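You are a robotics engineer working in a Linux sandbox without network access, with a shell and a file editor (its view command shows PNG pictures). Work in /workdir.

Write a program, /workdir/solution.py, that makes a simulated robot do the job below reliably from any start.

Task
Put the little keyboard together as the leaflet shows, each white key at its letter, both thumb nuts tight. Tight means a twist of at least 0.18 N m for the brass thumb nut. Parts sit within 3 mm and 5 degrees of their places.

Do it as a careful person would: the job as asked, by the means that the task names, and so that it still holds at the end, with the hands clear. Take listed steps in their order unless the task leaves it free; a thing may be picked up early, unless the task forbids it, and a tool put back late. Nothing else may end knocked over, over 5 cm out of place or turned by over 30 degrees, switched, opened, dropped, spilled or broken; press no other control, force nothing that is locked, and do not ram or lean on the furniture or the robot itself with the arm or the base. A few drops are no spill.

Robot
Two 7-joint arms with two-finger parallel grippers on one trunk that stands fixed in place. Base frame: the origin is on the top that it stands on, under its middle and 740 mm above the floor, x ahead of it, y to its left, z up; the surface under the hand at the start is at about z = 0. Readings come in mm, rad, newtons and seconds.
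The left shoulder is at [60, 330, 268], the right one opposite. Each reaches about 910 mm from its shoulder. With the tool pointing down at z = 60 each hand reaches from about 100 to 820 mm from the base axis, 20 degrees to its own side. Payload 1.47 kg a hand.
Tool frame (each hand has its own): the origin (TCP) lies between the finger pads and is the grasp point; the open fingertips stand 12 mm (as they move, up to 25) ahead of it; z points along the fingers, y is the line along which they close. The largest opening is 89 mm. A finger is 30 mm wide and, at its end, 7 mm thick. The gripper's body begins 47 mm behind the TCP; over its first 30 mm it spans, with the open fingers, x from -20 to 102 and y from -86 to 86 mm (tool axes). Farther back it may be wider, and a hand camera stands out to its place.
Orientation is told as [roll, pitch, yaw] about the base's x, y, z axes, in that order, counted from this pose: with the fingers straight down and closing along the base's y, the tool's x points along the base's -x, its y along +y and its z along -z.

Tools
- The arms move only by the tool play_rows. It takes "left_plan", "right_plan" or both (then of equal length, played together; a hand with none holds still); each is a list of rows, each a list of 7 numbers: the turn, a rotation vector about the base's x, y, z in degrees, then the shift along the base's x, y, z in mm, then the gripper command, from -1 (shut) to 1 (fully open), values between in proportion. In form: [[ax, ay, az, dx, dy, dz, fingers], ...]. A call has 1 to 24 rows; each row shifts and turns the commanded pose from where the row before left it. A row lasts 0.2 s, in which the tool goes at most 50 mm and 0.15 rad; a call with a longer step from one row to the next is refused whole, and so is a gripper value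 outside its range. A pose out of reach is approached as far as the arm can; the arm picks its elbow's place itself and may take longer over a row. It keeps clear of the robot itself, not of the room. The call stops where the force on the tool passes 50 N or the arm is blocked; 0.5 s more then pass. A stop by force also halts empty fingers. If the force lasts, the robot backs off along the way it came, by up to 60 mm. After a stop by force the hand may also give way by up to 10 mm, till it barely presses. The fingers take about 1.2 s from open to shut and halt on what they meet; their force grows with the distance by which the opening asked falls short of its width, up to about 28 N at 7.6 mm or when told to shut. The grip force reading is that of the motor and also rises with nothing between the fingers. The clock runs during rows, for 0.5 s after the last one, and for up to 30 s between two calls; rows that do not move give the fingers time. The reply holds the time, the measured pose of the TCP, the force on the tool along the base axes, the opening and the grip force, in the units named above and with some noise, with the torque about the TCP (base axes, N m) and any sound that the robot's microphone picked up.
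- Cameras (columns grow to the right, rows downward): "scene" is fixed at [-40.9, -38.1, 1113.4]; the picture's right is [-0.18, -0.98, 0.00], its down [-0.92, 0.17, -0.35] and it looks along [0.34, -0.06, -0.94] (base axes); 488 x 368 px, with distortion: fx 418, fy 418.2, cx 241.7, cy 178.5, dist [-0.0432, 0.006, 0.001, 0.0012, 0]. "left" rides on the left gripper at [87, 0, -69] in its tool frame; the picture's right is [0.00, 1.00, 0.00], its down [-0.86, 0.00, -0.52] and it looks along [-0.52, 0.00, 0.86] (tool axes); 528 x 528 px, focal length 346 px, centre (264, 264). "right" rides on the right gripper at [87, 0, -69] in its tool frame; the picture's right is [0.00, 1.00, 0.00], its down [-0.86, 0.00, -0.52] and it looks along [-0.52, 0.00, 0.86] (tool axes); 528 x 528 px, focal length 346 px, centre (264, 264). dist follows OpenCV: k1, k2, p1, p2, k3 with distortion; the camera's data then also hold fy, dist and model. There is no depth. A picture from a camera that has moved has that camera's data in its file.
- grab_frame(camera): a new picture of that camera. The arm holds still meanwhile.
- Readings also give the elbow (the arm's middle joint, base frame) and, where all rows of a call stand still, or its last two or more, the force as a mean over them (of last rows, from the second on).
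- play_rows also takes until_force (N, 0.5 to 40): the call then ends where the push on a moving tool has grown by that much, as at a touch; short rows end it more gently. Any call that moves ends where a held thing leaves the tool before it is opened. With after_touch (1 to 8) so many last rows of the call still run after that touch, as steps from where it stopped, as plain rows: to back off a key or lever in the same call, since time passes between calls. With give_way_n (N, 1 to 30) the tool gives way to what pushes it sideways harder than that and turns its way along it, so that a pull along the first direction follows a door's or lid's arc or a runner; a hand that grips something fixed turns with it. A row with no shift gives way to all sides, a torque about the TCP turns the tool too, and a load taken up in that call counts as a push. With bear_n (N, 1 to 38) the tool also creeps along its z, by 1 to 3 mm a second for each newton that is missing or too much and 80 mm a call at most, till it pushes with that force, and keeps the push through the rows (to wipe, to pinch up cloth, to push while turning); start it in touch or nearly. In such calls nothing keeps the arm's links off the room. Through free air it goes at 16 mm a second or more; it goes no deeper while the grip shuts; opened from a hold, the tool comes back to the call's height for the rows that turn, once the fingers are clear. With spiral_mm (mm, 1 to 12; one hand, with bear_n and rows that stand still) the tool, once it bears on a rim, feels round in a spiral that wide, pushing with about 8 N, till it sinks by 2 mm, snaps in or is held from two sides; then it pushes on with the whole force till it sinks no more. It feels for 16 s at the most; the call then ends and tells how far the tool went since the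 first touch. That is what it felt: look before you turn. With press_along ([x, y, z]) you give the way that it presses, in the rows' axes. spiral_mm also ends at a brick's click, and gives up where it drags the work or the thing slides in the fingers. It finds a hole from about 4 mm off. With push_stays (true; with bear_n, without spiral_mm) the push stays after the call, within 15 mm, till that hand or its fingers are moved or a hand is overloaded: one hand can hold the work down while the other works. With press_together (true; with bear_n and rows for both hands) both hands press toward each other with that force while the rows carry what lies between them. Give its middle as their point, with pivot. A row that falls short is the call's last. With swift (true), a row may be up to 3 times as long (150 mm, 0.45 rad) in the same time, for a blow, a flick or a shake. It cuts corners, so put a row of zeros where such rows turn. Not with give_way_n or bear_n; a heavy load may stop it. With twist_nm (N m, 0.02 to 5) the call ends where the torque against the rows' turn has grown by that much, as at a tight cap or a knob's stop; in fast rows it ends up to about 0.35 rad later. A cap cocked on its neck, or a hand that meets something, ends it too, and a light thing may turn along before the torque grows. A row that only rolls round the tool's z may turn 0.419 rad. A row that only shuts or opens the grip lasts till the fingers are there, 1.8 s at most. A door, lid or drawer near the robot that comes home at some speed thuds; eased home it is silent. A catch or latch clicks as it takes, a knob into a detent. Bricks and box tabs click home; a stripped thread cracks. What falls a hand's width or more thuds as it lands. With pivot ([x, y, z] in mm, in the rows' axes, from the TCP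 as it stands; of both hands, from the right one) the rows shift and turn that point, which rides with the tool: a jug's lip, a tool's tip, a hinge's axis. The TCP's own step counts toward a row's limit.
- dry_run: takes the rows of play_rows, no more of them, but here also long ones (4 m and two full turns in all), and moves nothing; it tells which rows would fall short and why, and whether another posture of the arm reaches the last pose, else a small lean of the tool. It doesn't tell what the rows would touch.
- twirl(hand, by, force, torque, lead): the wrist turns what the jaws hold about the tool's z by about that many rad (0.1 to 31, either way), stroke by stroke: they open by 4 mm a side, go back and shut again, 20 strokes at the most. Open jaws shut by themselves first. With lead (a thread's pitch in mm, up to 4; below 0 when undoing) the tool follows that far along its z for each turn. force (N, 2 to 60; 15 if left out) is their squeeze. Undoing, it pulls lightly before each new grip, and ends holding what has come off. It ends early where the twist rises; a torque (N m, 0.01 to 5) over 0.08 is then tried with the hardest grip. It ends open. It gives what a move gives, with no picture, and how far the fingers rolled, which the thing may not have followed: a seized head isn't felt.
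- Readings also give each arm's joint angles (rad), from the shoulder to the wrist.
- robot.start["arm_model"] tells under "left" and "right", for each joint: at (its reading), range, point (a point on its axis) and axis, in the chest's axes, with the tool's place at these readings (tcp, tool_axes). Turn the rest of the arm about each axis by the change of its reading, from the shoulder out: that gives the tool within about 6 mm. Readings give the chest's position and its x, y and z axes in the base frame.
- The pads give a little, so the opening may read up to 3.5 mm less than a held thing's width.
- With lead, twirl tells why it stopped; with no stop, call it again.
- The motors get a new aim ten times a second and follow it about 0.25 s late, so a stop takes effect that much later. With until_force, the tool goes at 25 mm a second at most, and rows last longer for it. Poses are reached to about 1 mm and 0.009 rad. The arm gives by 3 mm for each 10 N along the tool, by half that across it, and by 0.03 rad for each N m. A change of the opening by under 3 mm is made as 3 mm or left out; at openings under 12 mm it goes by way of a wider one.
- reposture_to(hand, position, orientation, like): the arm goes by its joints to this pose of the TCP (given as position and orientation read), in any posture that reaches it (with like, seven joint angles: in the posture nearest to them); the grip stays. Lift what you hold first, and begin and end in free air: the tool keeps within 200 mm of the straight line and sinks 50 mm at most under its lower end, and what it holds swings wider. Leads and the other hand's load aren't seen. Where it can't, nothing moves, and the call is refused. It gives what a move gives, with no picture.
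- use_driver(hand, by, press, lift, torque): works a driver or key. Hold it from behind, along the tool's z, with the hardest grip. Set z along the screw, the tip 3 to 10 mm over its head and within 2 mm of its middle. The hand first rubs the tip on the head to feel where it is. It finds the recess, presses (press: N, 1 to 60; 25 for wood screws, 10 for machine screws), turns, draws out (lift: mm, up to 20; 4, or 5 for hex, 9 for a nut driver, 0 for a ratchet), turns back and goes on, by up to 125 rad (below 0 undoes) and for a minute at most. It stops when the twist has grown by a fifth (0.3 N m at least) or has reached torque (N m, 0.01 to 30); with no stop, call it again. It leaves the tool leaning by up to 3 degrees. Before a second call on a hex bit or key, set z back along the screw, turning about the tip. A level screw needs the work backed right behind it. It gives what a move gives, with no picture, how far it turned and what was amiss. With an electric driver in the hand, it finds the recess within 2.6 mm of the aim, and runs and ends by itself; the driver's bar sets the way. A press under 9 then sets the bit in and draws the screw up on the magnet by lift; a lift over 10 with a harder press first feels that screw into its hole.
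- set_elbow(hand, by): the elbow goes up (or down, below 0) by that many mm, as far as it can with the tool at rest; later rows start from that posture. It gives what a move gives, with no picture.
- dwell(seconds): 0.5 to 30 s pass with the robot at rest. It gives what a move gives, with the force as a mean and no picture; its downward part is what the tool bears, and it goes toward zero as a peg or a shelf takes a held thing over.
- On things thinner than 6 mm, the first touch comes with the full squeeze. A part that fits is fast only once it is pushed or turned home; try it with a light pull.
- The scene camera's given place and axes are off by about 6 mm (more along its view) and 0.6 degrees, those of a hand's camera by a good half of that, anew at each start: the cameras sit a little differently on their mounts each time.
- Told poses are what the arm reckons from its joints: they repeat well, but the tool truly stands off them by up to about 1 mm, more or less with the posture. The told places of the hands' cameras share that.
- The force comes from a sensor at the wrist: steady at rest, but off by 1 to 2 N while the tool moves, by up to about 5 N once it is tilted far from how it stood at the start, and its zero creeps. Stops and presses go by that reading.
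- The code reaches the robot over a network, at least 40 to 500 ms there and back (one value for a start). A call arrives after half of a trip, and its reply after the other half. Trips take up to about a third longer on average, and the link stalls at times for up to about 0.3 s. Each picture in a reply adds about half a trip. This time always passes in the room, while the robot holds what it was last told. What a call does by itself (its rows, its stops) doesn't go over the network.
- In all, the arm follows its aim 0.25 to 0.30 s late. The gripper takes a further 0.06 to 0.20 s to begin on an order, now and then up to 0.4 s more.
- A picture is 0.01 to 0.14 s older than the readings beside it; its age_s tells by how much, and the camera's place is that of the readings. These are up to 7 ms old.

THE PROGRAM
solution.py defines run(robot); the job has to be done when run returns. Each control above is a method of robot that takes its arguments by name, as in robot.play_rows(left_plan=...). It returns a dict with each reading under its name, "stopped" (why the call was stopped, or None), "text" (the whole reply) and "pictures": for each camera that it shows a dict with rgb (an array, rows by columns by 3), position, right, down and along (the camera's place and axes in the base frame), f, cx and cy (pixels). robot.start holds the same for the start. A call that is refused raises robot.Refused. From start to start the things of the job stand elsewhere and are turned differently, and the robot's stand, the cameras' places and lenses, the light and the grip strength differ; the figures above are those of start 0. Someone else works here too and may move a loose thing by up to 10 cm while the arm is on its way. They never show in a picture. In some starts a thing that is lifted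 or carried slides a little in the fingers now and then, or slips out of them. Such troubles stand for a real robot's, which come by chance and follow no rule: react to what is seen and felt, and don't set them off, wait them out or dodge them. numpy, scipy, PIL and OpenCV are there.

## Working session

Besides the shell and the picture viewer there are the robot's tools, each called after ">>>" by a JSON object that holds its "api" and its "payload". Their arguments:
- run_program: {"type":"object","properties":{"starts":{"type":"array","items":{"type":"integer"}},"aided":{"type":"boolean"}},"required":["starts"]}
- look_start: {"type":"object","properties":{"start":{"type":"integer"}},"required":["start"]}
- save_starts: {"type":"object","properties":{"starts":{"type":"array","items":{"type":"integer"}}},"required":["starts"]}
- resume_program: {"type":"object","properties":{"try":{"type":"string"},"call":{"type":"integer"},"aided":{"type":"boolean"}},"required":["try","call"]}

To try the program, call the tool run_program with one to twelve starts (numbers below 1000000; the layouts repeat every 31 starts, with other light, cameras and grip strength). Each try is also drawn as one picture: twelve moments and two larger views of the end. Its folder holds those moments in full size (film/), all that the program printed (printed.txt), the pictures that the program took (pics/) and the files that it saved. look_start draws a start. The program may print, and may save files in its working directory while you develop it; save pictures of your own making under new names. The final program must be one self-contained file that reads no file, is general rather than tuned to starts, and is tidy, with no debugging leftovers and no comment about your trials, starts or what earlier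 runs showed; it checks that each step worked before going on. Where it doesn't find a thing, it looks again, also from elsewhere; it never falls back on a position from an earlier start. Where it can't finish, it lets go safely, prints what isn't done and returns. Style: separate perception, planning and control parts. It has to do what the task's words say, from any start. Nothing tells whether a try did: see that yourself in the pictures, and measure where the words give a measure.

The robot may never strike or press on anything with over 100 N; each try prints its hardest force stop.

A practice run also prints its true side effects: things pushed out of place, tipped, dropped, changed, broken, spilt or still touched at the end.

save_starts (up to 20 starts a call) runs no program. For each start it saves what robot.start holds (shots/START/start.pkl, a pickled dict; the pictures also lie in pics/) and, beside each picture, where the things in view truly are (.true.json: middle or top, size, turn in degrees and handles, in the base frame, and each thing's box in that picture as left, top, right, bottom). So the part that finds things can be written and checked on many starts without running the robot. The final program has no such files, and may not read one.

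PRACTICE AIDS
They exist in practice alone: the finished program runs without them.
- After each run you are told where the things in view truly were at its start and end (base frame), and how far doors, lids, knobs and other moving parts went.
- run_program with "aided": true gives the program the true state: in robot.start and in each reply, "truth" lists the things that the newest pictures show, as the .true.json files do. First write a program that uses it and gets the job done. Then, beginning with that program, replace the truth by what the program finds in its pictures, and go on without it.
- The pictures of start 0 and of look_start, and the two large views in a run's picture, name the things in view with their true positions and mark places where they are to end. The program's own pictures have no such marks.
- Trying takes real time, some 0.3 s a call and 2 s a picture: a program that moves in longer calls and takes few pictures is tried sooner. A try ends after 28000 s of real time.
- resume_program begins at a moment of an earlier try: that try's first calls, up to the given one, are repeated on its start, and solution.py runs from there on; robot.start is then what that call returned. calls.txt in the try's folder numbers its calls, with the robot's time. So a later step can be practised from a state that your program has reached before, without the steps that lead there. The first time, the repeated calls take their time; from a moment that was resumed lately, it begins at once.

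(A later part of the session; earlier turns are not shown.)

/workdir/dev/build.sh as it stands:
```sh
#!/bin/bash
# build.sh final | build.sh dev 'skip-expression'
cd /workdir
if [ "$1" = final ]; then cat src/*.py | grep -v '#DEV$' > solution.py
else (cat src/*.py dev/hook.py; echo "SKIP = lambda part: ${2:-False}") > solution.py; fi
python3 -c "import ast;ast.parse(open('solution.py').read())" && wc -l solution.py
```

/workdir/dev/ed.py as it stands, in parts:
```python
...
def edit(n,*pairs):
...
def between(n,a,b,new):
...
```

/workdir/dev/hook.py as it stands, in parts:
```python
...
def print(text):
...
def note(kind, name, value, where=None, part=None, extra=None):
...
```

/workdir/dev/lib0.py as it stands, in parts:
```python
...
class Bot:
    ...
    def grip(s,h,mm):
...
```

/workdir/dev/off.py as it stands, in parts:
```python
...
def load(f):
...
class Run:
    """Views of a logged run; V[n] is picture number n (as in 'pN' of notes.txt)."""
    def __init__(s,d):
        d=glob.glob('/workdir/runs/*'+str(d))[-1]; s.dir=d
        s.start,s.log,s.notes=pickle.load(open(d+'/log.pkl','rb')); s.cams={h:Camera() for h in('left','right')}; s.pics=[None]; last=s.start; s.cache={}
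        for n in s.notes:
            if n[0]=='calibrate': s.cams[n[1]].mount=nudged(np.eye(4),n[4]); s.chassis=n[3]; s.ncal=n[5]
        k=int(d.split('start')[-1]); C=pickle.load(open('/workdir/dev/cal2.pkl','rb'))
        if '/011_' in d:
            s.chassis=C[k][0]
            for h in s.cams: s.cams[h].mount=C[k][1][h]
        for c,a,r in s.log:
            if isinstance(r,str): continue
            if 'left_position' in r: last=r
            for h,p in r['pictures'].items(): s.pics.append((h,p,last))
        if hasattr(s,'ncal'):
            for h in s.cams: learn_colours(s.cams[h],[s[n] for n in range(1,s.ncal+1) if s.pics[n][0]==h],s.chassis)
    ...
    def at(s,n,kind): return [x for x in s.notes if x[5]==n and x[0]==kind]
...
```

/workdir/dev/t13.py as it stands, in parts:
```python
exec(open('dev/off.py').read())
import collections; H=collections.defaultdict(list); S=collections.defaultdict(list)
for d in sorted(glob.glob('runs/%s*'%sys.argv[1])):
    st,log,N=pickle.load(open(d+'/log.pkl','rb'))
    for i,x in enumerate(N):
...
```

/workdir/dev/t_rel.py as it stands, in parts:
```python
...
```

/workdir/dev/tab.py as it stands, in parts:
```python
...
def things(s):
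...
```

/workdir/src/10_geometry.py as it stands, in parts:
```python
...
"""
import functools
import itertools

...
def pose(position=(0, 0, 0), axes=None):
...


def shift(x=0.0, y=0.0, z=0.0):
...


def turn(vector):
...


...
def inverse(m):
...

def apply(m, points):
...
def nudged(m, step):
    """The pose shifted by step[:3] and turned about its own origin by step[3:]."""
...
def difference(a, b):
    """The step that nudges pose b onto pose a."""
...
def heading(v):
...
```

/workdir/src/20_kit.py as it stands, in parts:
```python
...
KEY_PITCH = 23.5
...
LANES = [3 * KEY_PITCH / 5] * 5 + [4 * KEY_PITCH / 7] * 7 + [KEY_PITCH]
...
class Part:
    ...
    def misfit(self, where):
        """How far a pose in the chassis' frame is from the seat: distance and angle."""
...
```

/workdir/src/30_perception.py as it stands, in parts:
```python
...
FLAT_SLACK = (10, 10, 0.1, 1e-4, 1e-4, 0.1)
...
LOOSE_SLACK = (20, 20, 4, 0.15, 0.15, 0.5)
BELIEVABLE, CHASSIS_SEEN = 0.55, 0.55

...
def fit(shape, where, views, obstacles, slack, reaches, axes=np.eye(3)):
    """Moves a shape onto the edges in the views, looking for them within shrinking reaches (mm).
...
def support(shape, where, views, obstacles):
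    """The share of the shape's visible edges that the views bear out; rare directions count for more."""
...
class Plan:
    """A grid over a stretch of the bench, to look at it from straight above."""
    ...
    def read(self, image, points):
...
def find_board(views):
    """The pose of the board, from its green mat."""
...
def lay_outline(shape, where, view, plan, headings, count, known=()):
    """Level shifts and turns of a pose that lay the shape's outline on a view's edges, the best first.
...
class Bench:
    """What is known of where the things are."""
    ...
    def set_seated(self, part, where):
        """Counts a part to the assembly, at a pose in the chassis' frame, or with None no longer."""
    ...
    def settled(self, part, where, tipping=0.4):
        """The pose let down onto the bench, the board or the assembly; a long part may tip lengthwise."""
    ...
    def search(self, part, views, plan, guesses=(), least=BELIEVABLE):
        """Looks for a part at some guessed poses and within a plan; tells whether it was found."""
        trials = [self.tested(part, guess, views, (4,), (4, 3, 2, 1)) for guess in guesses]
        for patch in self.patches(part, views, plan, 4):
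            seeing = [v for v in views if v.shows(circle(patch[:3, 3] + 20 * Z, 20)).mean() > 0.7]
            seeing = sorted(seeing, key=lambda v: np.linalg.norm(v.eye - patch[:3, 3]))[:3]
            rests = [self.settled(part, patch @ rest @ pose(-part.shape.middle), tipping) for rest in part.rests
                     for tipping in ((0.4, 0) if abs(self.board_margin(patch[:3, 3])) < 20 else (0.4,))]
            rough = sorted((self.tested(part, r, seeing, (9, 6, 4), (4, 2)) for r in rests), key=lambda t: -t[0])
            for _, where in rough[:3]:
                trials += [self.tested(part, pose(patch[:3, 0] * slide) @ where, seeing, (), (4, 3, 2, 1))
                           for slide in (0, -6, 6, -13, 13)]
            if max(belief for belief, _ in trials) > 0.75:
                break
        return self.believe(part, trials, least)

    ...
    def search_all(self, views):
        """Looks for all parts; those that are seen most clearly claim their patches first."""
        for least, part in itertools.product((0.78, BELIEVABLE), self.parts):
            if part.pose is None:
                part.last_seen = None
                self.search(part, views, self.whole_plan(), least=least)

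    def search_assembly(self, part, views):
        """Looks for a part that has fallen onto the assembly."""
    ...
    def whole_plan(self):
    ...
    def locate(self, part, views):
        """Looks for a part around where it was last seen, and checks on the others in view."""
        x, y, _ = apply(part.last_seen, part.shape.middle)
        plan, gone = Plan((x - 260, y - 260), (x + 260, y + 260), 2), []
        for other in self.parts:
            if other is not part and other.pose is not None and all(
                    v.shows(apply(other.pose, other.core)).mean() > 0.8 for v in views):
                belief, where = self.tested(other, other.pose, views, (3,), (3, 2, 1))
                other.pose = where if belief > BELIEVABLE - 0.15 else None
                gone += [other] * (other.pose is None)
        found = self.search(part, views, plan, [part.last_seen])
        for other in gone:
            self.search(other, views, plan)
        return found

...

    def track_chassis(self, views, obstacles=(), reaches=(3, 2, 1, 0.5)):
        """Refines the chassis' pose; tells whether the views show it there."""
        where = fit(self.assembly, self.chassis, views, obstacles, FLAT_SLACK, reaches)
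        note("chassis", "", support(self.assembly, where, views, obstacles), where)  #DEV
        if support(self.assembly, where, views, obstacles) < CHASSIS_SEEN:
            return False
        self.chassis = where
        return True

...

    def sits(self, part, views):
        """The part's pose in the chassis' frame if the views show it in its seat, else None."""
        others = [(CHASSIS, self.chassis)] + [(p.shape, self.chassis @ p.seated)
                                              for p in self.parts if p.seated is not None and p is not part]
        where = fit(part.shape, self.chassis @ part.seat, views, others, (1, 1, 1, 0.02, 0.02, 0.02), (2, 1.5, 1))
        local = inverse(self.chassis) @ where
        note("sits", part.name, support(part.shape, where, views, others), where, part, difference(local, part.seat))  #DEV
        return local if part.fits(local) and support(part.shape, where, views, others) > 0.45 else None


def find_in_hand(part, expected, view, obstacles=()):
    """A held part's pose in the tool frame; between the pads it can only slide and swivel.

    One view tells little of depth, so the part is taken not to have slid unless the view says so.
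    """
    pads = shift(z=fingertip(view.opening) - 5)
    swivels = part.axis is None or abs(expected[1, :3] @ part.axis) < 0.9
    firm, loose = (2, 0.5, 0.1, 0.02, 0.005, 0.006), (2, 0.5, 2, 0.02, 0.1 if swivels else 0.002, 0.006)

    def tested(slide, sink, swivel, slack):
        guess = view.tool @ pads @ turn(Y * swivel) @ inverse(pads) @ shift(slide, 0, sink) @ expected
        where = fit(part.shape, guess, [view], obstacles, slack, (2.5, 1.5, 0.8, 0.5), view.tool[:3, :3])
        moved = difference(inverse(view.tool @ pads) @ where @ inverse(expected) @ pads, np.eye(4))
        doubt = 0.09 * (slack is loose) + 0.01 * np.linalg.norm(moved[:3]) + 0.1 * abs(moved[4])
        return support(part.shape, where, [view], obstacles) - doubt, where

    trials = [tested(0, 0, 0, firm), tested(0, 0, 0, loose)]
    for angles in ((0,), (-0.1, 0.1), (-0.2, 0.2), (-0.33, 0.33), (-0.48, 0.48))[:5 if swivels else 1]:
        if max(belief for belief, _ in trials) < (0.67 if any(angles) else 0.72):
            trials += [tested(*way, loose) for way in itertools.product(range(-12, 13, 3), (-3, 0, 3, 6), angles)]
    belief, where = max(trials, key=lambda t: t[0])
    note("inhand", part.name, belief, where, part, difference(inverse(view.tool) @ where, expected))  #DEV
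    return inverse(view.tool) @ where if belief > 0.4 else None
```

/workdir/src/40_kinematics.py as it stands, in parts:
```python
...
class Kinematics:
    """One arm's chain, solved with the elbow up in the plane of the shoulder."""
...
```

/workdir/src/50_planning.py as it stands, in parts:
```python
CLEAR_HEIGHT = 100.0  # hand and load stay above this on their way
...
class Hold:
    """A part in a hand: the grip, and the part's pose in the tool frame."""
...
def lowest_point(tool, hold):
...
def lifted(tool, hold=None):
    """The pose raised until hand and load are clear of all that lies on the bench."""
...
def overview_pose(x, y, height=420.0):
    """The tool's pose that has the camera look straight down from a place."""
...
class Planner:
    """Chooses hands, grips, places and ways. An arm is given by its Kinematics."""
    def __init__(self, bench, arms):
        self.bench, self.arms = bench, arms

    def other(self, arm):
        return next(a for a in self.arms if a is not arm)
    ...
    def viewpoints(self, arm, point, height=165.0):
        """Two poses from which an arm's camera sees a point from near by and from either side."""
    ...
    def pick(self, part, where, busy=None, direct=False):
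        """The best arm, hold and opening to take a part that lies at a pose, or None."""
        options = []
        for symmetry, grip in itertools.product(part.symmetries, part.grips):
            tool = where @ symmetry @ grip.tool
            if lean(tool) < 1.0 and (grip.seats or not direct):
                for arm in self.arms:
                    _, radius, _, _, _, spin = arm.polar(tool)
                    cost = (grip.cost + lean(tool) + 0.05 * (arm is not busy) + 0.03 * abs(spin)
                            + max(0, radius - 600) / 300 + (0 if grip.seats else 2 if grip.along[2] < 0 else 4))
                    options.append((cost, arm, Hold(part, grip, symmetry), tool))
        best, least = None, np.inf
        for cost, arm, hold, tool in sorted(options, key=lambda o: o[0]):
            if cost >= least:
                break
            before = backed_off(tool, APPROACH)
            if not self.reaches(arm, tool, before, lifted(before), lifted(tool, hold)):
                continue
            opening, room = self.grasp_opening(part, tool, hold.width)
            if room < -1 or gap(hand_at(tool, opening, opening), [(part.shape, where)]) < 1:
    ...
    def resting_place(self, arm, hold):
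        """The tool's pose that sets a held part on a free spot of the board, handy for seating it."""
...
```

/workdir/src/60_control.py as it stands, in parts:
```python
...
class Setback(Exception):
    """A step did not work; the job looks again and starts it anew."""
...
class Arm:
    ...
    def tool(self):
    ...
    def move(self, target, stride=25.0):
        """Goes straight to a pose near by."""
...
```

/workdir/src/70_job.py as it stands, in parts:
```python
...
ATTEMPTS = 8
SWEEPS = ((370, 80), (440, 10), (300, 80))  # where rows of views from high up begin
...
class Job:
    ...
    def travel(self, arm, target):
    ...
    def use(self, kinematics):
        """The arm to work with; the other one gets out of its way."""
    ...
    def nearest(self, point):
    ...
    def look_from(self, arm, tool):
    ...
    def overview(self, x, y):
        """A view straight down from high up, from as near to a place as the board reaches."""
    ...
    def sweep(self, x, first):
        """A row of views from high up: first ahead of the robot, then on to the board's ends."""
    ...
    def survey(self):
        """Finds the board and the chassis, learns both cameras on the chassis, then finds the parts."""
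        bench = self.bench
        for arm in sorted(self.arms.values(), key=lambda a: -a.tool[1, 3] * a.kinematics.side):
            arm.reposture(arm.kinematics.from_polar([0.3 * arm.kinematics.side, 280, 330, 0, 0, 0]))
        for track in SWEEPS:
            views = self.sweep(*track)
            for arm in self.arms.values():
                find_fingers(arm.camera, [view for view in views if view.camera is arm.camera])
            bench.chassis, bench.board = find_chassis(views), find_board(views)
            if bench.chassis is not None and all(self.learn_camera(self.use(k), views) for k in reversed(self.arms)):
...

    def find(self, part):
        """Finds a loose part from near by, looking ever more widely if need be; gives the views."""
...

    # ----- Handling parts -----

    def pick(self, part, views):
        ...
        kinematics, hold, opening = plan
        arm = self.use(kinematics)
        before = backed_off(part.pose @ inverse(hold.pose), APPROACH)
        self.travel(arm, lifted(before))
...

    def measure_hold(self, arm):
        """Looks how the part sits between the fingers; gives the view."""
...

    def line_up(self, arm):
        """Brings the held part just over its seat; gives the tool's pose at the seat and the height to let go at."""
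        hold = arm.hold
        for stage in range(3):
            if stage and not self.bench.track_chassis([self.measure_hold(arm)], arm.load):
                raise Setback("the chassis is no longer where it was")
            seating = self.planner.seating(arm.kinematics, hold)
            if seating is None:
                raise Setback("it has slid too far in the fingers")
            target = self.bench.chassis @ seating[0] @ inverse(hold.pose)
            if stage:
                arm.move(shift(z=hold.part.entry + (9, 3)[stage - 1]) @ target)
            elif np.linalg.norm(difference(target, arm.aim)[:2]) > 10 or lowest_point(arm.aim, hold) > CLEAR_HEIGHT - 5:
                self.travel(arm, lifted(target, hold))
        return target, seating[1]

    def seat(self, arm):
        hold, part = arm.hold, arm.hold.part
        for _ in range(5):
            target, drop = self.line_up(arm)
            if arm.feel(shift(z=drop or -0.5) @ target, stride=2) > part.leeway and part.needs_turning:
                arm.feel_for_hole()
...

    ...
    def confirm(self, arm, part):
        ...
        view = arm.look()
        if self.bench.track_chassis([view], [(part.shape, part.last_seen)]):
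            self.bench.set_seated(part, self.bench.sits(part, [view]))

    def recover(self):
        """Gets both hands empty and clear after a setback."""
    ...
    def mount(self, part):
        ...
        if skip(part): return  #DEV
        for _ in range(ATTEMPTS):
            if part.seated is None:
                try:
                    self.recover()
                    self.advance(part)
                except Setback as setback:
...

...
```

```bash
cd /workdir; cat dev/ed.py; cat > /tmp/e.py <<'EOF'
import sys; sys.path.insert(0,'/workdir/dev')
from ed import *
between(30,'    def track_chassis(self','    def sits(self','''    def fit_chassis(self, guesses, views, obstacles, reaches):
        """Takes the chassis' pose from the best guess, or from a key further on; tells whether the views show it."""
        def best(poses):
            fits = [fit(self.assembly, guess, views, obstacles, FLAT_SLACK, reaches) for guess in poses]
            return max(((support(self.assembly, w, views, obstacles), w) for w in fits), key=lambda t: t[0])

        belief, where = best(guesses)
        if belief < CERTAIN:
            rival = best(where @ shift(side * step) for side in (-1, 1) for step in (LANES[0], KEY_PITCH))
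            belief, where = rival if rival[0] > belief + 0.06 else (belief, where)
        note("chassis", "", belief, where)  #DEV
        if belief > CHASSIS_SEEN:
            self.chassis = where
        return belief > CHASSIS_SEEN

    def track_chassis(self, views, obstacles=()):
        """Refines the chassis' pose; tells whether the views show it there."""
        return self.fit_chassis([self.chassis], views, obstacles, (3, 2, 1, 0.5))

    def relocate_chassis(self, view, obstacles):
        """Looks for the chassis around its last place, in a view from high up; tells whether it was found."""
        x, y = self.chassis[:2, 3]
        guesses = lay_outline(self.assembly, self.chassis, view, Plan((x - 340, y - 340), (x + 340, y + 340), 3),
                              np.radians(np.arange(-60, 61, 1.5)), 4)
        return self.fit_chassis(guesses, [view], obstacles, (8, 5, 3, 2))

''')
edit(30,('BELIEVABLE, CHASSIS_SEEN = 0.55, 0.55','\n# How much of a thing\'s outline the views must bear out.\nCERTAIN, BELIEVABLE, CHASSIS_SEEN = 0.76, 0.6, 0.58'),
 ('if max(belief for belief, _ in trials) > 0.75:','if max(belief for belief, _ in trials) > CERTAIN:'),
 ('itertools.product((0.78, BELIEVABLE)','itertools.product((CERTAIN, BELIEVABLE)'),
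 ('belief > BELIEVABLE - 0.15 else None','belief > 0.4 else None'))
edit(10,('import functools\n','import collections\nimport functools\n'))
edit(50,('''        self.bench, self.arms = bench, arms
''','''        self.bench, self.arms = bench, arms
        self.uses = collections.Counter()  # how often an arm has tried a grip
'''),
('''(0 if grip.seats else 2 if grip.along[2] < 0 else 4))
''','''(0 if grip.seats else 2 if grip.along[2] < 0 else 4)
                            + 0.3 * max(0, self.uses[arm, grip] - 1))
'''))
edit(70,('''        arm = self.use(kinematics)
        before = backed_off''','''        self.planner.uses[kinematics, hold.grip] += 1
        arm = self.use(kinematics)
        before = backed_off'''))
between(70,'    def find(self, part):','    # ----- Handling parts','''    def look_over_chassis(self):
        """Two views that show all of the assembly."""
        for _ in range(3):
            chassis = self.bench.chassis
            arm = self.use(self.nearest(chassis[:3, 3]))
            views = [self.look_from(arm, overview_pose(*apply(chassis, (x, 0, 0))[:2], 300)) for x in (-70, 70)]
            if self.chassis_stayed(arm, views):
                return views
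        raise Setback("the chassis cannot be made out")

    def chassis_stayed(self, arm, views, obstacles=()):
        """Tells whether the views show the chassis where it was; if they do not, finds it again from high up."""
        if self.bench.track_chassis(views, obstacles):
            return True
        x, y = self.bench.chassis[:2, 3]
        for aside in (0, 70, -70):
            view = self.look_from(arm, overview_pose(x, y + aside * arm.kinematics.side))
            if self.bench.relocate_chassis(view, arm.load):
                return False
        raise Setback("the chassis is nowhere to be seen")

    def search_everywhere(self, part, track):
        """Looks for a part all over the bench and, unless it is clearly seen there, on the assembly."""
        part.last_seen = None
        views = self.look_over_chassis()
        if not self.bench.search(part, self.sweep(*track), self.bench.whole_plan()):
            self.bench.search_assembly(part, views)

    def find(self, part):
        """Finds a loose part from near by, looking ever more widely if need be; gives the views."""
        for round_ in range(5):
            if part.last_seen is not None:
                point = apply(part.last_seen, part.shape.middle)
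                plan = self.planner.pick(part, part.last_seen, self.busy)
                arm = self.use(plan[0] if plan else self.nearest(point))
                views = [self.look_from(arm, tool) for tool in self.planner.viewpoints(arm.kinematics, point)]
                if views and self.bench.locate(part, views):
                    if np.linalg.norm(apply(part.pose, part.shape.middle) - point) < 50:
                        return views
                    continue
                if round_ == 0 and self.bench.locate(part, [self.overview(370, point[1] + y) for y in (-70, 70)]):
                    continue
            self.search_everywhere(part, SWEEPS[1 + round_ % 2])
        raise Setback("it is nowhere to be seen")

''')
between(70,'    def line_up(self, arm):','    def seat(self, arm):','''    def line_up(self, arm):
        """Brings the held part just over its seat; gives the tool's pose at the seat and the height to let go at."""
        hold, stage = arm.hold, 0
        for _ in range(8):
            if stage and not self.chassis_stayed(arm, [self.measure_hold(arm)], arm.load):
                stage = 0
            seating = self.planner.seating(arm.kinematics, hold)
            if seating is None:
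                raise Setback("it cannot be seated as it is held")
            target = self.bench.chassis @ seating[0] @ inverse(hold.pose)
            aside = np.linalg.norm(difference(target, arm.aim)[:2])
            if stage:
                arm.move(shift(z=hold.part.entry + (9, 3)[stage - 1]) @ target)
            elif aside > 10 or lowest_point(arm.aim, hold) > CLEAR_HEIGHT - 5:
                self.travel(arm, lifted(target, hold))
            if stage == 2:
                return target, seating[1]
            stage += 1
        raise Setback("the chassis cannot be made out")

''')
edit(70,('''        if self.bench.track_chassis([view], [(part.shape, part.last_seen)]):
            self.bench.set_seated(part, self.bench.sits(part, [view]))
''','''        if self.chassis_stayed(arm, [view], [(part.shape, part.last_seen)]):
            self.bench.set_seated(part, self.bench.sits(part, [view]))
        part.last_seen = self.bench.chassis @ part.seat
'''),
('''        bench = self.bench
        arm = self.use(self.nearest(bench.chassis[:3, 3]))
        views = [self.look_from(arm, overview_pose(*apply(bench.chassis, (x, 0, 0))[:2], 300)) for x in (-70, 70)]
        if not bench.track_chassis(views):
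            raise Setback("the chassis is no longer where it was")
''','''        bench, views = self.bench, self.look_over_chassis()
'''),
('''        for _ in range(ATTEMPTS):
            if part.seated is None:
                try:
                    self.recover()
''','''        for attempt in range(ATTEMPTS):
            if part.seated is None:
                try:
                    self.recover()
                    if attempt == ATTEMPTS // 2:
                        self.search_everywhere(part, SWEEPS[0])
'''))
EOF
python3 /tmp/e.py; grep -n "def search_assembly" -A16 src/30_perception.py; cat dev/t_plan.py; cat dev/tab.py | head -30
```

```text
import glob
def edit(n,*pairs):
    p=glob.glob('/workdir/src/%d_*'%n)[0]; s=open(p).read()
    for a,b in pairs:
        assert s.count(a)==1,(p,a,s.count(a)); s=s.replace(a,b)
    open(p,'w').write(s)
def between(n,a,b,new):
    p=glob.glob('/workdir/src/%d_*'%n)[0]; s=open(p).read(); i=s.index(a); j=s.index(b,i) if b else len(s)
    open(p,'w').write(s[:i]+new+s[j:])
565:    def search_assembly(self, part, views):
566-        """Looks for a part that has fallen onto the assembly."""
567-        guesses = []
568-        rests = {tuple(rest[2, :3].round(1)): rest for rest in part.rests if np.abs(rest[2, :3]).max() > 0.9}
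569-        for view, rest in itertools.product(views, rests.values()):
570-            x, y, _ = view.eye
571-            guesses += lay_outline(part.shape, shift(x + 20, y, 55) @ rest @ pose(-part.shape.middle), view,
572-                                   Plan((x - 130, y - 130), (x + 130, y + 130), 1.5),
573-                                   np.radians(np.arange(0, 360, 3 if part.axis is None else 15)), 3,
574-                                   [(self.assembly, self.chassis)])
575-        rough = [self.tested(part, self.settled(part, guess, tipping), views, (4,), (5, 3))
576-                 for guess in guesses for tipping in (0.4, 0)]
577-        trials = [self.tested(part, shift(z=rise) @ where, views, (), (5, 4, 3, 2, 1))
578-                  for _, where in sorted(rough, key=lambda t: -t[0])[:5] for rise in (0, -8)]
579-        return self.believe(part, trials, BELIEVABLE)
580-
581-    def whole_plan(self):
__name__='x'; exec(open('dev/t_find.py').read())
for s in sys.argv[1:]:
    V,cams,ch,truth,start=load(f'runs/010_start{s}/data.pkl')
    for h in cams: learn_colours(cams[h],[v for v in V if v.hand==h],ch)
    S=[v for v in V if v.tag=='survey']; b=Bench(); b.chassis=ch; b.board=find_board(S)
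    for p in b.parts: b.search(p,S,b.whole_plan())
    K=[Kinematics(start,n) for n in('left','right')]; P=Planner(b,K); print(s)
    for p in b.parts:
        if p.pose is None: print(p.name,'missing'); continue
        t=time.time(); r=P.pick(p,p.pose)
        if r is None: print(p.name,'NO PLAN',time.time()-t); continue
        a,h,o=r; se=P.seating(a,h); T=p.pose@inverse(h.pose); x=''
        if not se:
            if h.grip.along[2]<0: x=P.resting_place(a,h); x='relay %s'%(None if x is None else x[:3,3].round())
            else: x=P.handover(a,h); x='handover %s %s seats %s'%(a.solve(x[0]).round(1),P.other(a).solve(x[1]).round(1),P.seating(P.other(a),x[2]) is not None)
        print('%s %.2f %s g%s lean %.1f o%.0f drop %s %s %.1fs'%(p.name.replace('key ',''),p.belief,'LR'[int(a.side<0)],h.grip.tool[:3,3].round().astype(int),lean(T),o,se and se[1],x,time.time()-t)); b.set_seated(p,p.seat)
import json,sys,glob
def things(s):
    T={}
    for c in ['scene','left','right']:
        for t in json.load(open(f'shots/{s}/pics/000_{c}.true.json'))['things']:
            T[(t['name'],tuple(t['centre']))]=t
    return list(T.values())
if __name__=='__main__':
  for s in sys.argv[1:]:
    print('--',s)
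    for t in things(s):
        print(f"{t['name']:20s}",t['centre'],t['size'] if 'key' not in t['name'] else '',t['yaw'],t['tilt'],t['foot_top_z'],{k:v for k,v in t.items() if k not in('name','centre','size','yaw','tilt','foot_top_z','box')} or '')
```

```bash
cd /workdir; python3 dev/tab.py 4 | cut -c1-150; cat > dev/t_all.py <<'EOF'
exec(open('dev/off.py').read()); sys.path.insert(0,'dev'); from tab import things
def truth_bench(s):
    T=things(s); b=Bench(); start=pickle.load(open(f'shots/{s}/start.pkl','rb'))
    by=lambda n:[t for t in T if n(t['name'])]
    return T,b,start
if __name__=='__main__':
    print(sorted({t['name'] for s in range(31) for t in things(s)}))
EOF
python3 dev/t_all.py
```

```text
-- 4
keyboard chassis     [445.0, 150.0, 40.0]  -90.0 0 [11.0, 69.0] 
low c white key      [500.0, 489.0, 20.0]  -88.0 0 [11.0, 29.0] 
d white key          [325.0, 442.0, 20.0]  -91.0 0 [11.0, 29.0] 
e white key          [500.0, 377.0, 20.0]  -89.0 0 [11.0, 29.0] 
f white key          [327.0, 584.0, 20.0]  -83.0 0 [11.0, 29.0] 
g white key          [320.0, 377.0, 20.0]  -88.0 0 [11.0, 29.0] 
a white key          [500.0, 433.0, 20.0]  -92.0 0 [11.0, 29.0] 
b white key          [293.0, 527.0, 20.0]  -97.0 0 [11.0, 29.0] 
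high c white key     [493.0, 604.0, 20.0]  -132.0 6 [4.0, 35.0] 
black key            [493.0, -65.0, 26.0]  -88.0 0 [11.0, 41.0] 
black key            [493.0, -110.0, 26.0]  -91.0 0 [11.0, 41.0] 
black key            [623.0, -152.0, 10.0]  -6.0 99 [-3.0, 24.0] 
black key            [502.0, -193.0, 26.0]  130.0 0 [11.0, 41.0] 
black key            [570.0, -277.0, 26.0]  94.0 0 [11.0, 41.0] 
pitch wheel          [343.0, -284.0, 36.0] [30.0, 49.0, 49.0] 123.0 0 [11.0, 60.0] 
modulation wheel     [216.0, -165.0, 15.0] [30.0, 49.0, 49.0] 12.0 103 [-11.0, 41.0] 
['a white key', 'b white key', 'black key', 'd white key', 'e white key', 'f white key', 'g white key', 'high c white key', 'hinge cover', 'keyboard chassis', 'low c white key', 'modulation wheel', 'pitch wheel']
```

```bash
cd /workdir; cat > dev/t_all.py <<'EOF'
exec(open('dev/off.py').read()); sys.path.insert(0,'dev'); from tab import things
if len(sys.argv)==1:
  for s in (155,164,165,160):
    R=Run(s); B=find_board([R[n] for n in range(1,R.ncal+1) if R[n].eye[2]>380]); print(s,B[:2,3],heading(B[:3,0]),R.chassis[:2,3].round(),[(x[1],apply(x[3],PART[x[1]].shape.middle).round()) for x in R.notes if x[0]=='search' and x[5]==R.ncal and ('nut' in x[1] or 'cover' in x[1])])
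EOF
python3 dev/t_all.py
```

```text
155 [ 409. -150.] 0.0 [ 445. -150.] [('hinge cover', array([194.,  48.,   6.])), ('thumb nut 1', array([ 284., -380.,   20.])), ('thumb nut 2', array([ 304., -425.,   21.]))]
164 [412. -51.] 0.0 [480. -36.] [('hinge cover', array([186., -52.,  17.])), ('thumb nut 1', array([ 339., -283.,   20.])), ('thumb nut 2', array([ 253., -352.,   20.]))]
165 [409. 198.] 0.0 [445. 200.] [('hinge cover', array([263., 111.,  20.])), ('thumb nut 1', array([285., -30.,  21.])), ('thumb nut 2', array([238., -76.,  19.]))]
160 [ 409. -249.] 0.0 [ 445. -250.] [('hinge cover', array([ 306., -301.,   21.])), ('thumb nut 1', array([ 271., -500.,   19.])), ('thumb nut 2', array([ 225., -504.,   19.]))]
```

```bash
cd /workdir; cat > dev/t_all.py <<'EOF'
exec(open('dev/off.py').read()); sys.path.insert(0,'dev'); from tab import things
NAMES={'low c':"C",'high c':"C'",**{k:k.upper() for k in 'defgab'}}
def truth_bench(s):
    T=things(s); b=Bench(); start=pickle.load(open(f'shots/{s}/start.pkl','rb')); P={p.name:p for p in b.parts}; k=0
    for t in T:
        n=t['name']; R=turn(Z*np.radians(t['yaw']))
        if 'chassis' in n: b.chassis=shift(*t['centre'][:2],11)@R; b.board=shift(410,round(t['centre'][1]/50)*50)
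    for t in T:
        n=t['name']; R=turn(Z*np.radians(t['yaw']))
        if 'chassis' in n: continue
        if 'white' in n: p=P['white key '+NAMES[n[:-10]]]
        elif 'black' in n: k+=1; p=P['black key %d'%k]
        else: p=P[n]
        if t['tilt']>40: R=R@turn(Y*np.pi/2)
        p.pose=p.last_seen=b.settled(p,pose(t['centre'])@R@pose(-p.shape.middle))
    return b,[Kinematics(start,n) for n in('left','right')]
if __name__=='__main__':
  for s in map(int,sys.argv[1:]):
    b,K=truth_bench(s); P=Planner(b,K); o=[]
    for p in b.parts:
        usual=[Hold(p,g,sy) for g in p.grips if g.seats for sy in p.symmetries[:1]]
        se=''.join('LR'[i] for i,a in enumerate(K) if any(P.seating(a,h) for h in usual))
        if not se: o.append(p.name+' NOSEAT')
        if p.pose is not None:
            r=P.pick(p,p.pose); pt=apply(p.pose,p.shape.middle)
            if r is None: o.append(p.name+' NOPICK %s'%pt.round())
            else:
                a,h,_=r; n=len(P.viewpoints(a,pt)); d=P.seating(a,h)
                if n<2: o.append(p.name+' views %d'%n)
                if not d: o.append(p.name+(' handover' if h.grip.along[2]>=0 else ' relay' if P.resting_place(a,h) is not None else ' NOREST')+'(%s)'%se)
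        b.set_seated(p,p.seat)
    print(s,b.chassis[:2,3],'; '.join(o),flush=True)
EOF
(python3 dev/t_all.py $(seq 0 2 30) > /tmp/a.txt 2>&1 & python3 dev/t_all.py $(seq 1 2 30) > /tmp/b.txt 2>&1; wait); sort -n /tmp/a.txt /tmp/b.txt
```

```text
0 [ 445. -150.] white key C' relay(R)
1 [445. 150.] pitch wheel handover(L)
2 [445. 150.] white key C' relay(LR); black key 4 relay(LR); pitch wheel relay(L)
3 [ 445. -150.] white key C' relay(R)
4 [445. 150.] black key 3 handover(LR); black key 5 relay(LR); pitch wheel relay(L); modulation wheel handover(LR)
5 [ 445. -250.] white key F relay(R); white key B relay(R); white key C' relay(R); black key 3 NOPICK [ 612. -559.    6.]
6 [445. 150.] white key C relay(LR); pitch wheel relay(L)
7 [445. 150.] white key A relay(LR); pitch wheel relay(L)
8 [445.  50.] 
9 [480. -35.] black key 3 relay(LR); black key 4 relay(LR)
10 [445. 200.] white key F relay(LR); black key 5 relay(LR); pitch wheel relay(L); modulation wheel relay(L)
11 [445. 200.] black key 5 relay(LR); pitch wheel relay(L); modulation wheel relay(L)
12 [ 395. -100.] modulation wheel handover(LR)
13 [445. 150.] pitch wheel relay(L)
14 [ 445. -150.] white key C' relay(R); pitch wheel handover(LR)
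15 [445.  50.] white key C relay(LR); white key B relay(LR)
16 [445. 100.] black key 4 relay(LR); hinge cover views 1
17 [445. -50.] white key F relay(LR)
18 [443. 134.] white key A relay(R); white key B relay(R); white key C' relay(R)
19 [445. 150.] white key C' relay(LR); pitch wheel relay(L)
20 [ 445. -150.] white key C' relay(R)
21 [445. 150.] white key C' handover(LR); pitch wheel relay(L)
22 [445. 150.] pitch wheel relay(L)
23 [ 445. -150.] white key C' handover(R); black key 2 relay(LR); black key 3 relay(LR)
24 [ 445. -150.] white key F relay(LR); white key C' relay(R)
25 [ 480. -157.] 
26 [445. 150.] white key C' relay(LR); pitch wheel relay(L)
27 [445. -50.] 
28 [445. 200.] pitch wheel relay(L); modulation wheel relay(L)
29 [445. 200.] pitch wheel relay(L)
30 [ 445. -250.] white key F relay(R); white key B relay(R)
```

```bash
cd /workdir; python3 dev/tab.py 5 | grep -i black; grep -n "black key" runs/012_start160/notes.txt | grep -v inhand | head -40 | cut -c1-140
```

```text
black key            [493.0, -465.0, 26.0]  -88.0 0 [11.0, 41.0] 
black key            [493.0, -510.0, 26.0]  -91.0 0 [11.0, 41.0] 
black key            [612.0, -559.0, 12.0]  0.0 102 [-1.0, 26.0] 
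black key            [493.0, -600.0, 26.0]  -92.0 0 [11.0, 41.0] 
black key            [533.0, -687.0, 26.0]  -122.0 0 [11.0, 41.0] 
11:  #28 p12 search black key 1 0.50 [566.5, 500.4, 6.1] yaw -178.0 tilt 93.2
12:  #28 p12 search black key 2 0.50 [566.5, 500.4, 6.1] yaw -178.0 tilt 93.2
13:  #28 p12 search black key 3 0.50 [566.5, 500.4, 6.1] yaw -178.0 tilt 93.2
14:  #28 p12 search black key 4 0.50 [566.5, 500.4, 6.1] yaw -178.0 tilt 93.2
15:  #28 p12 search black key 5 0.50 [566.5, 500.4, 6.1] yaw -178.0 tilt 93.2
112:black key 1: the arm stopped: stopped (left hand): the force on the tool passed its limit at 60 N (the readings are from after the stop)
113:  #229 p71 search black key 1 -0.00 [572.4, 500.3, 6.2] yaw -130.6 tilt 92.3
114:  #233 p73 search black key 1 0.56 [323.4, 707.9, 15.6] yaw -179.0 tilt 173.3
115:  #237 p75 search black key 1 0.48 [322.4, 455.3, 4.3] yaw -145.5 tilt 90.4
116:  #252 p82 search black key 1 0.89 [494.0, -465.7, 27.0] yaw -88.1 tilt 0.5
117:  #256 p84 search black key 1 0.88 [493.8, -464.4, 26.8] yaw -88.0 tilt 0.6
118:  #260 p85 still black key 1 0.85 [493.5, -464.3, 25.9] yaw -87.9 tilt 0.0
119:  #262 p85 grasp black key 1 12.20 [481.6, -464.4, 56.2] yaw 2.2 tilt 179.8
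124:  #270 p87 down black key 1 0.00 [459.3, -211.2, 74.1] yaw -0.1 tilt 179.6 d [-0.1, -0.3, -1.1] [-3, 0, -5]
127:  #276 p89 sits black key 1 0.86 [471.6, -210.3, 45.2] yaw -90.0 tilt 0.2 d [-0.0, 0.2, 0.4] [2, -2, 0]
128:  #281 p91 search black key 2 0.00 [571.4, 500.4, 5.9] yaw -170.1 tilt 92.6
129:  #285 p93 search black key 2 0.55 [323.7, 708.3, 15.1] yaw 176.4 tilt 178.1
130:  #289 p95 search black key 2 0.47 [321.6, 456.7, 4.7] yaw -170.6 tilt 90.1
131:  #304 p102 search black key 2 0.87 [493.9, -511.2, 27.2] yaw -91.1 tilt 0.2
132:  #308 p104 search black key 2 0.89 [493.8, -509.9, 26.2] yaw -91.0 tilt 0.7
133:  #312 p105 still black key 2 0.85 [493.6, -509.8, 25.9] yaw -90.7 tilt 0.0
134:  #314 p105 grasp black key 2 12.20 [481.7, -509.9, 56.0] yaw -0.9 tilt 179.7
139:  #322 p107 down black key 2 0.00 [460.1, -238.0, 74.6] yaw -0.0 tilt 179.1 d [0.3, 0.3, -0.5] [-4, -2, -3]
142:  #328 p109 sits black key 2 0.91 [471.9, -238.4, 44.7] yaw -89.6 tilt 0.7 d [-0.7, 0.5, -0.2] [2, 13, 6]
143:  #333 p111 search black key 3 0.00 [573.1, 500.4, 6.0] yaw -160.2 tilt 92.7
144:  #337 p113 search black key 3 0.55 [323.1, 708.7, 15.4] yaw -179.1 tilt 173.9
145:  #341 p115 search black key 3 0.46 [322.4, 456.3, 5.3] yaw -67.4 tilt 90.5
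146:  #356 p122 search black key 3 0.59 [495.2, -603.6, 13.1] yaw -94.1 tilt 171.5
147:  #360 p124 search black key 3 0.70 [493.7, -600.1, 26.3] yaw -92.1 tilt 0.9
149:  #364 p125 still black key 3 0.89 [493.6, -599.8, 25.9] yaw -91.9 tilt 0.2
150:  #366 p125 grasp black key 3 12.20 [481.7, -599.5, 55.3] yaw -1.8 tilt 179.6
155:  #374 p127 down black key 3 0.00 [459.2, -280.5, 73.6] yaw 0.4 tilt 179.3 d [-0.1, -0.4, -0.7] [-1, -2, 4]
158:  #380 p129 sits black key 3 0.89 [471.7, -279.8, 44.9] yaw -89.6 tilt 0.3 d [-0.4, 0.2, 0.2] [5, -1, 6]
159:  #385 p131 search black key 4 0.00 [575.5, 500.3, 6.2] yaw -164.3 tilt 92.3
160:  #389 p133 search black key 4 0.54 [322.1, 716.2, 7.6] yaw -165.8 tilt 80.1
161:  #404 p140 search black key 4 0.71 [533.8, -688.0, 26.2] yaw -122.5 tilt 0.2
162:  #408 p142 search black key 4 0.75 [612.8, -553.6, 4.3] yaw -11.5 tilt 100.8
163:  #412 p144 search black key 4 0.86 [613.8, -558.5, 11.9] yaw -2.5 tilt 104.8
164:  #416 p145 still black key 4 0.79 [614.3, -558.8, 12.7] yaw -0.6 tilt 104.6
165:  #418 p145 grasp black key 4 30.40 [615.7, -569.9, 34.6] yaw -109.8 tilt 164.6
```

```bash
cd /workdir; cat > /tmp/t.py <<'EOF'
__name__='x'; exec(open('dev/t_all.py').read())
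b,K=truth_bench(5); P=Planner(b,K); R=Run(160)
p=[q for q in b.parts if q.name=='black key 3'][0]
print(p.pose.round(2))
w=[x for x in R.notes if x[0]=='still' and x[5]==145][0][3]; print(w.round(2))
for q in b.parts[:10]: b.set_seated(q,q.seat)
p.pose=w; r=P.pick(p,w); print(r and (r[1].grip.tool[:3,3],r[2]))
rng=np.random.default_rng(0)
for i in range(10):
    ww=nudged(w,np.r_[rng.normal(0,.7,3),rng.normal(0,.01,3)]); p.pose=ww; r=P.pick(p,ww); print(r and (r[1].grip.tool[:3,3].round(),round(r[1].grip.cost,2),r[2]))
EOF
python3 /tmp/t.py
```

```text
[[   0.      0.      1.    597.15]
 [   0.      1.      0.   -514.9 ]
 [  -1.      0.      0.      6.  ]
 [   0.      0.      0.      1.  ]]
[[   0.27   -0.33    0.9   586.18]
 [  -0.     -0.94   -0.35 -595.04]
 [   0.96    0.09   -0.25   20.39]
 [   0.      0.      0.      1.  ]]
(array([ 22.18800143, -32.        ,  14.85      ]), 37.7)
(array([ 22., -32.,  15.]), 0.7, 47.7)
(array([ 22., -32.,  15.]), 0.7, 37.7)
(array([ 22., -32.,  15.]), 0.7, 37.7)
(array([ 22., -32.,  15.]), 0.7, 47.7)
(array([ 22., -32.,  15.]), 0.7, 37.7)
(array([ 22., -32.,  15.]), 0.7, 37.7)
(array([ 22., -32.,  15.]), 0.7, 47.7)
(array([ 22., -32.,  15.]), 0.7, 37.7)
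(array([ 22., -32.,  15.]), 0.7, 37.7)
(array([ 22., -32.,  15.]), 0.7, 47.7)
```

```bash
cd /workdir; cat > /tmp/t.py <<'EOF'
exec(open('dev/off.py').read())
for s in (155,169):
    R=Run(s); 
    ns=[n for n in sorted({x[5] for x in R.notes if x[0]=='sits'}) if len(R.at(n,'sits'))>5]
    for n,k,idx in ((ns[0],15,(7,12,13)),(ns[1],18,(15,17))):
      for i in idx:
        b=Bench(); b.chassis=R.chassis; b.board=find_board([R[m] for m in range(1,R.ncal+1) if R[m].eye[2]>380])
        for p in b.parts[:k]: p.seated=p.seat
        p=b.parts[i]; b.set_seated(p,None); t=time.time()
        ok=b.search_assembly(p,[R[n-1],R[n]]); print(s,p.name,ok,round(p.belief,2),None if p.last_seen is None else np.round(p.misfit(inverse(b.chassis)@p.last_seen),2),round(time.time()-t))
EOF
python3 /tmp/t.py; python3 dev/t_rel.py
```

```text
155 white key C' False 0.45 [26.27  1.42] 4
155 black key 5 False 0.57 [181.26   2.  ] 3
155 pitch wheel False 0.04 None 1
155 hinge cover False 0.01 None 3
155 thumb nut 2 True 0.65 [6.59 3.  ] 1
169 white key C' False 0.5 [24.5   1.42] 4
169 black key 5 True 0.7 [184.12   2.09] 3
169 pitch wheel False 0.34 [19.24  1.29] 1
169 hinge cover False 0.59 [72.59  0.13] 4
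169 thumb nut 2 True 0.71 [6.73 3.  ] 1
155 0 [(1, 1.2, 0.89, 0.24), (1, 1.2, 0.89, 0.17), (1, 1.2, 0.89, 0.24)] one key off 0.66 4
155 15 [(1, 0.8, 0.8, 0.22), (1, 0.8, 0.8, 0.18), (1, 0.8, 0.8, 0.17)] one key off 0.52 12
155 18 [(1, 1.1, 0.83, 0.19), (1, 1.1, 0.83, 0.19), (1, 1.1, 0.83, 0.23)] one key off 0.56 14
169 0 [(1, 0.5, 0.92, 0.35), (1, 0.5, 0.92, 0.36), (1, 0.5, 0.92, 0.34)] one key off 0.73 4
169 15 [(1, 0.2, 0.86, 0.41), (1, 0.1, 0.87, 0.34), (1, 0.1, 0.87, 0.42)] one key off 0.63 12
169 18 [(1, 0.3, 0.81, 0.31), (1, 0.3, 0.81, 0.28), (1, 0.3, 0.81, 0.26)] one key off 0.57 13
185 0 [(1, 1.1, 0.86, 0.24), (1, 1.1, 0.86, 0.2), (1, 1.1, 0.86, 0.23)] one key off 0.64 4
185 15 [(1, 0.9, 0.8, 0.27), (1, 0.9, 0.8, 0.12), (1, 0.9, 0.8, 0.19)] one key off 0.51 11
185 18 [(1, 1.3, 0.81, 0.2), (1, 1.3, 0.81, 0.21), (1, 1.3, 0.81, 0.17)] one key off 0.55 13
160 0 [(1, 1.1, 0.9, 0.28), (1, 1.1, 0.9, 0.3), (1, 1.1, 0.9, 0.19)] one key off 0.69 4
160 15 [(1, 0.5, 0.83, 0.24), (1, 0.5, 0.83, 0.23), (1, 0.5, 0.83, 0.27)] one key off 0.53 11
160 18 [(1, 0.9, 0.81, 0.23), (1, 0.9, 0.81, 0.23), (1, 0.9, 0.81, 0.26)] one key off 0.49 13
164 0 [(1, 0.5, 0.87, 0.15), (1, 0.5, 0.87, 0.17), (1, 0.5, 0.87, 0.27)] one key off 0.67 4
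164 15 [(1, 0.7, 0.77, 0.16), (1, 0.7, 0.77, 0.2), (1, 0.7, 0.77, 0.29)] one key off 0.51 11
```

```bash
cd /workdir; dev/build.sh dev
```

```text
2028 solution.py
```

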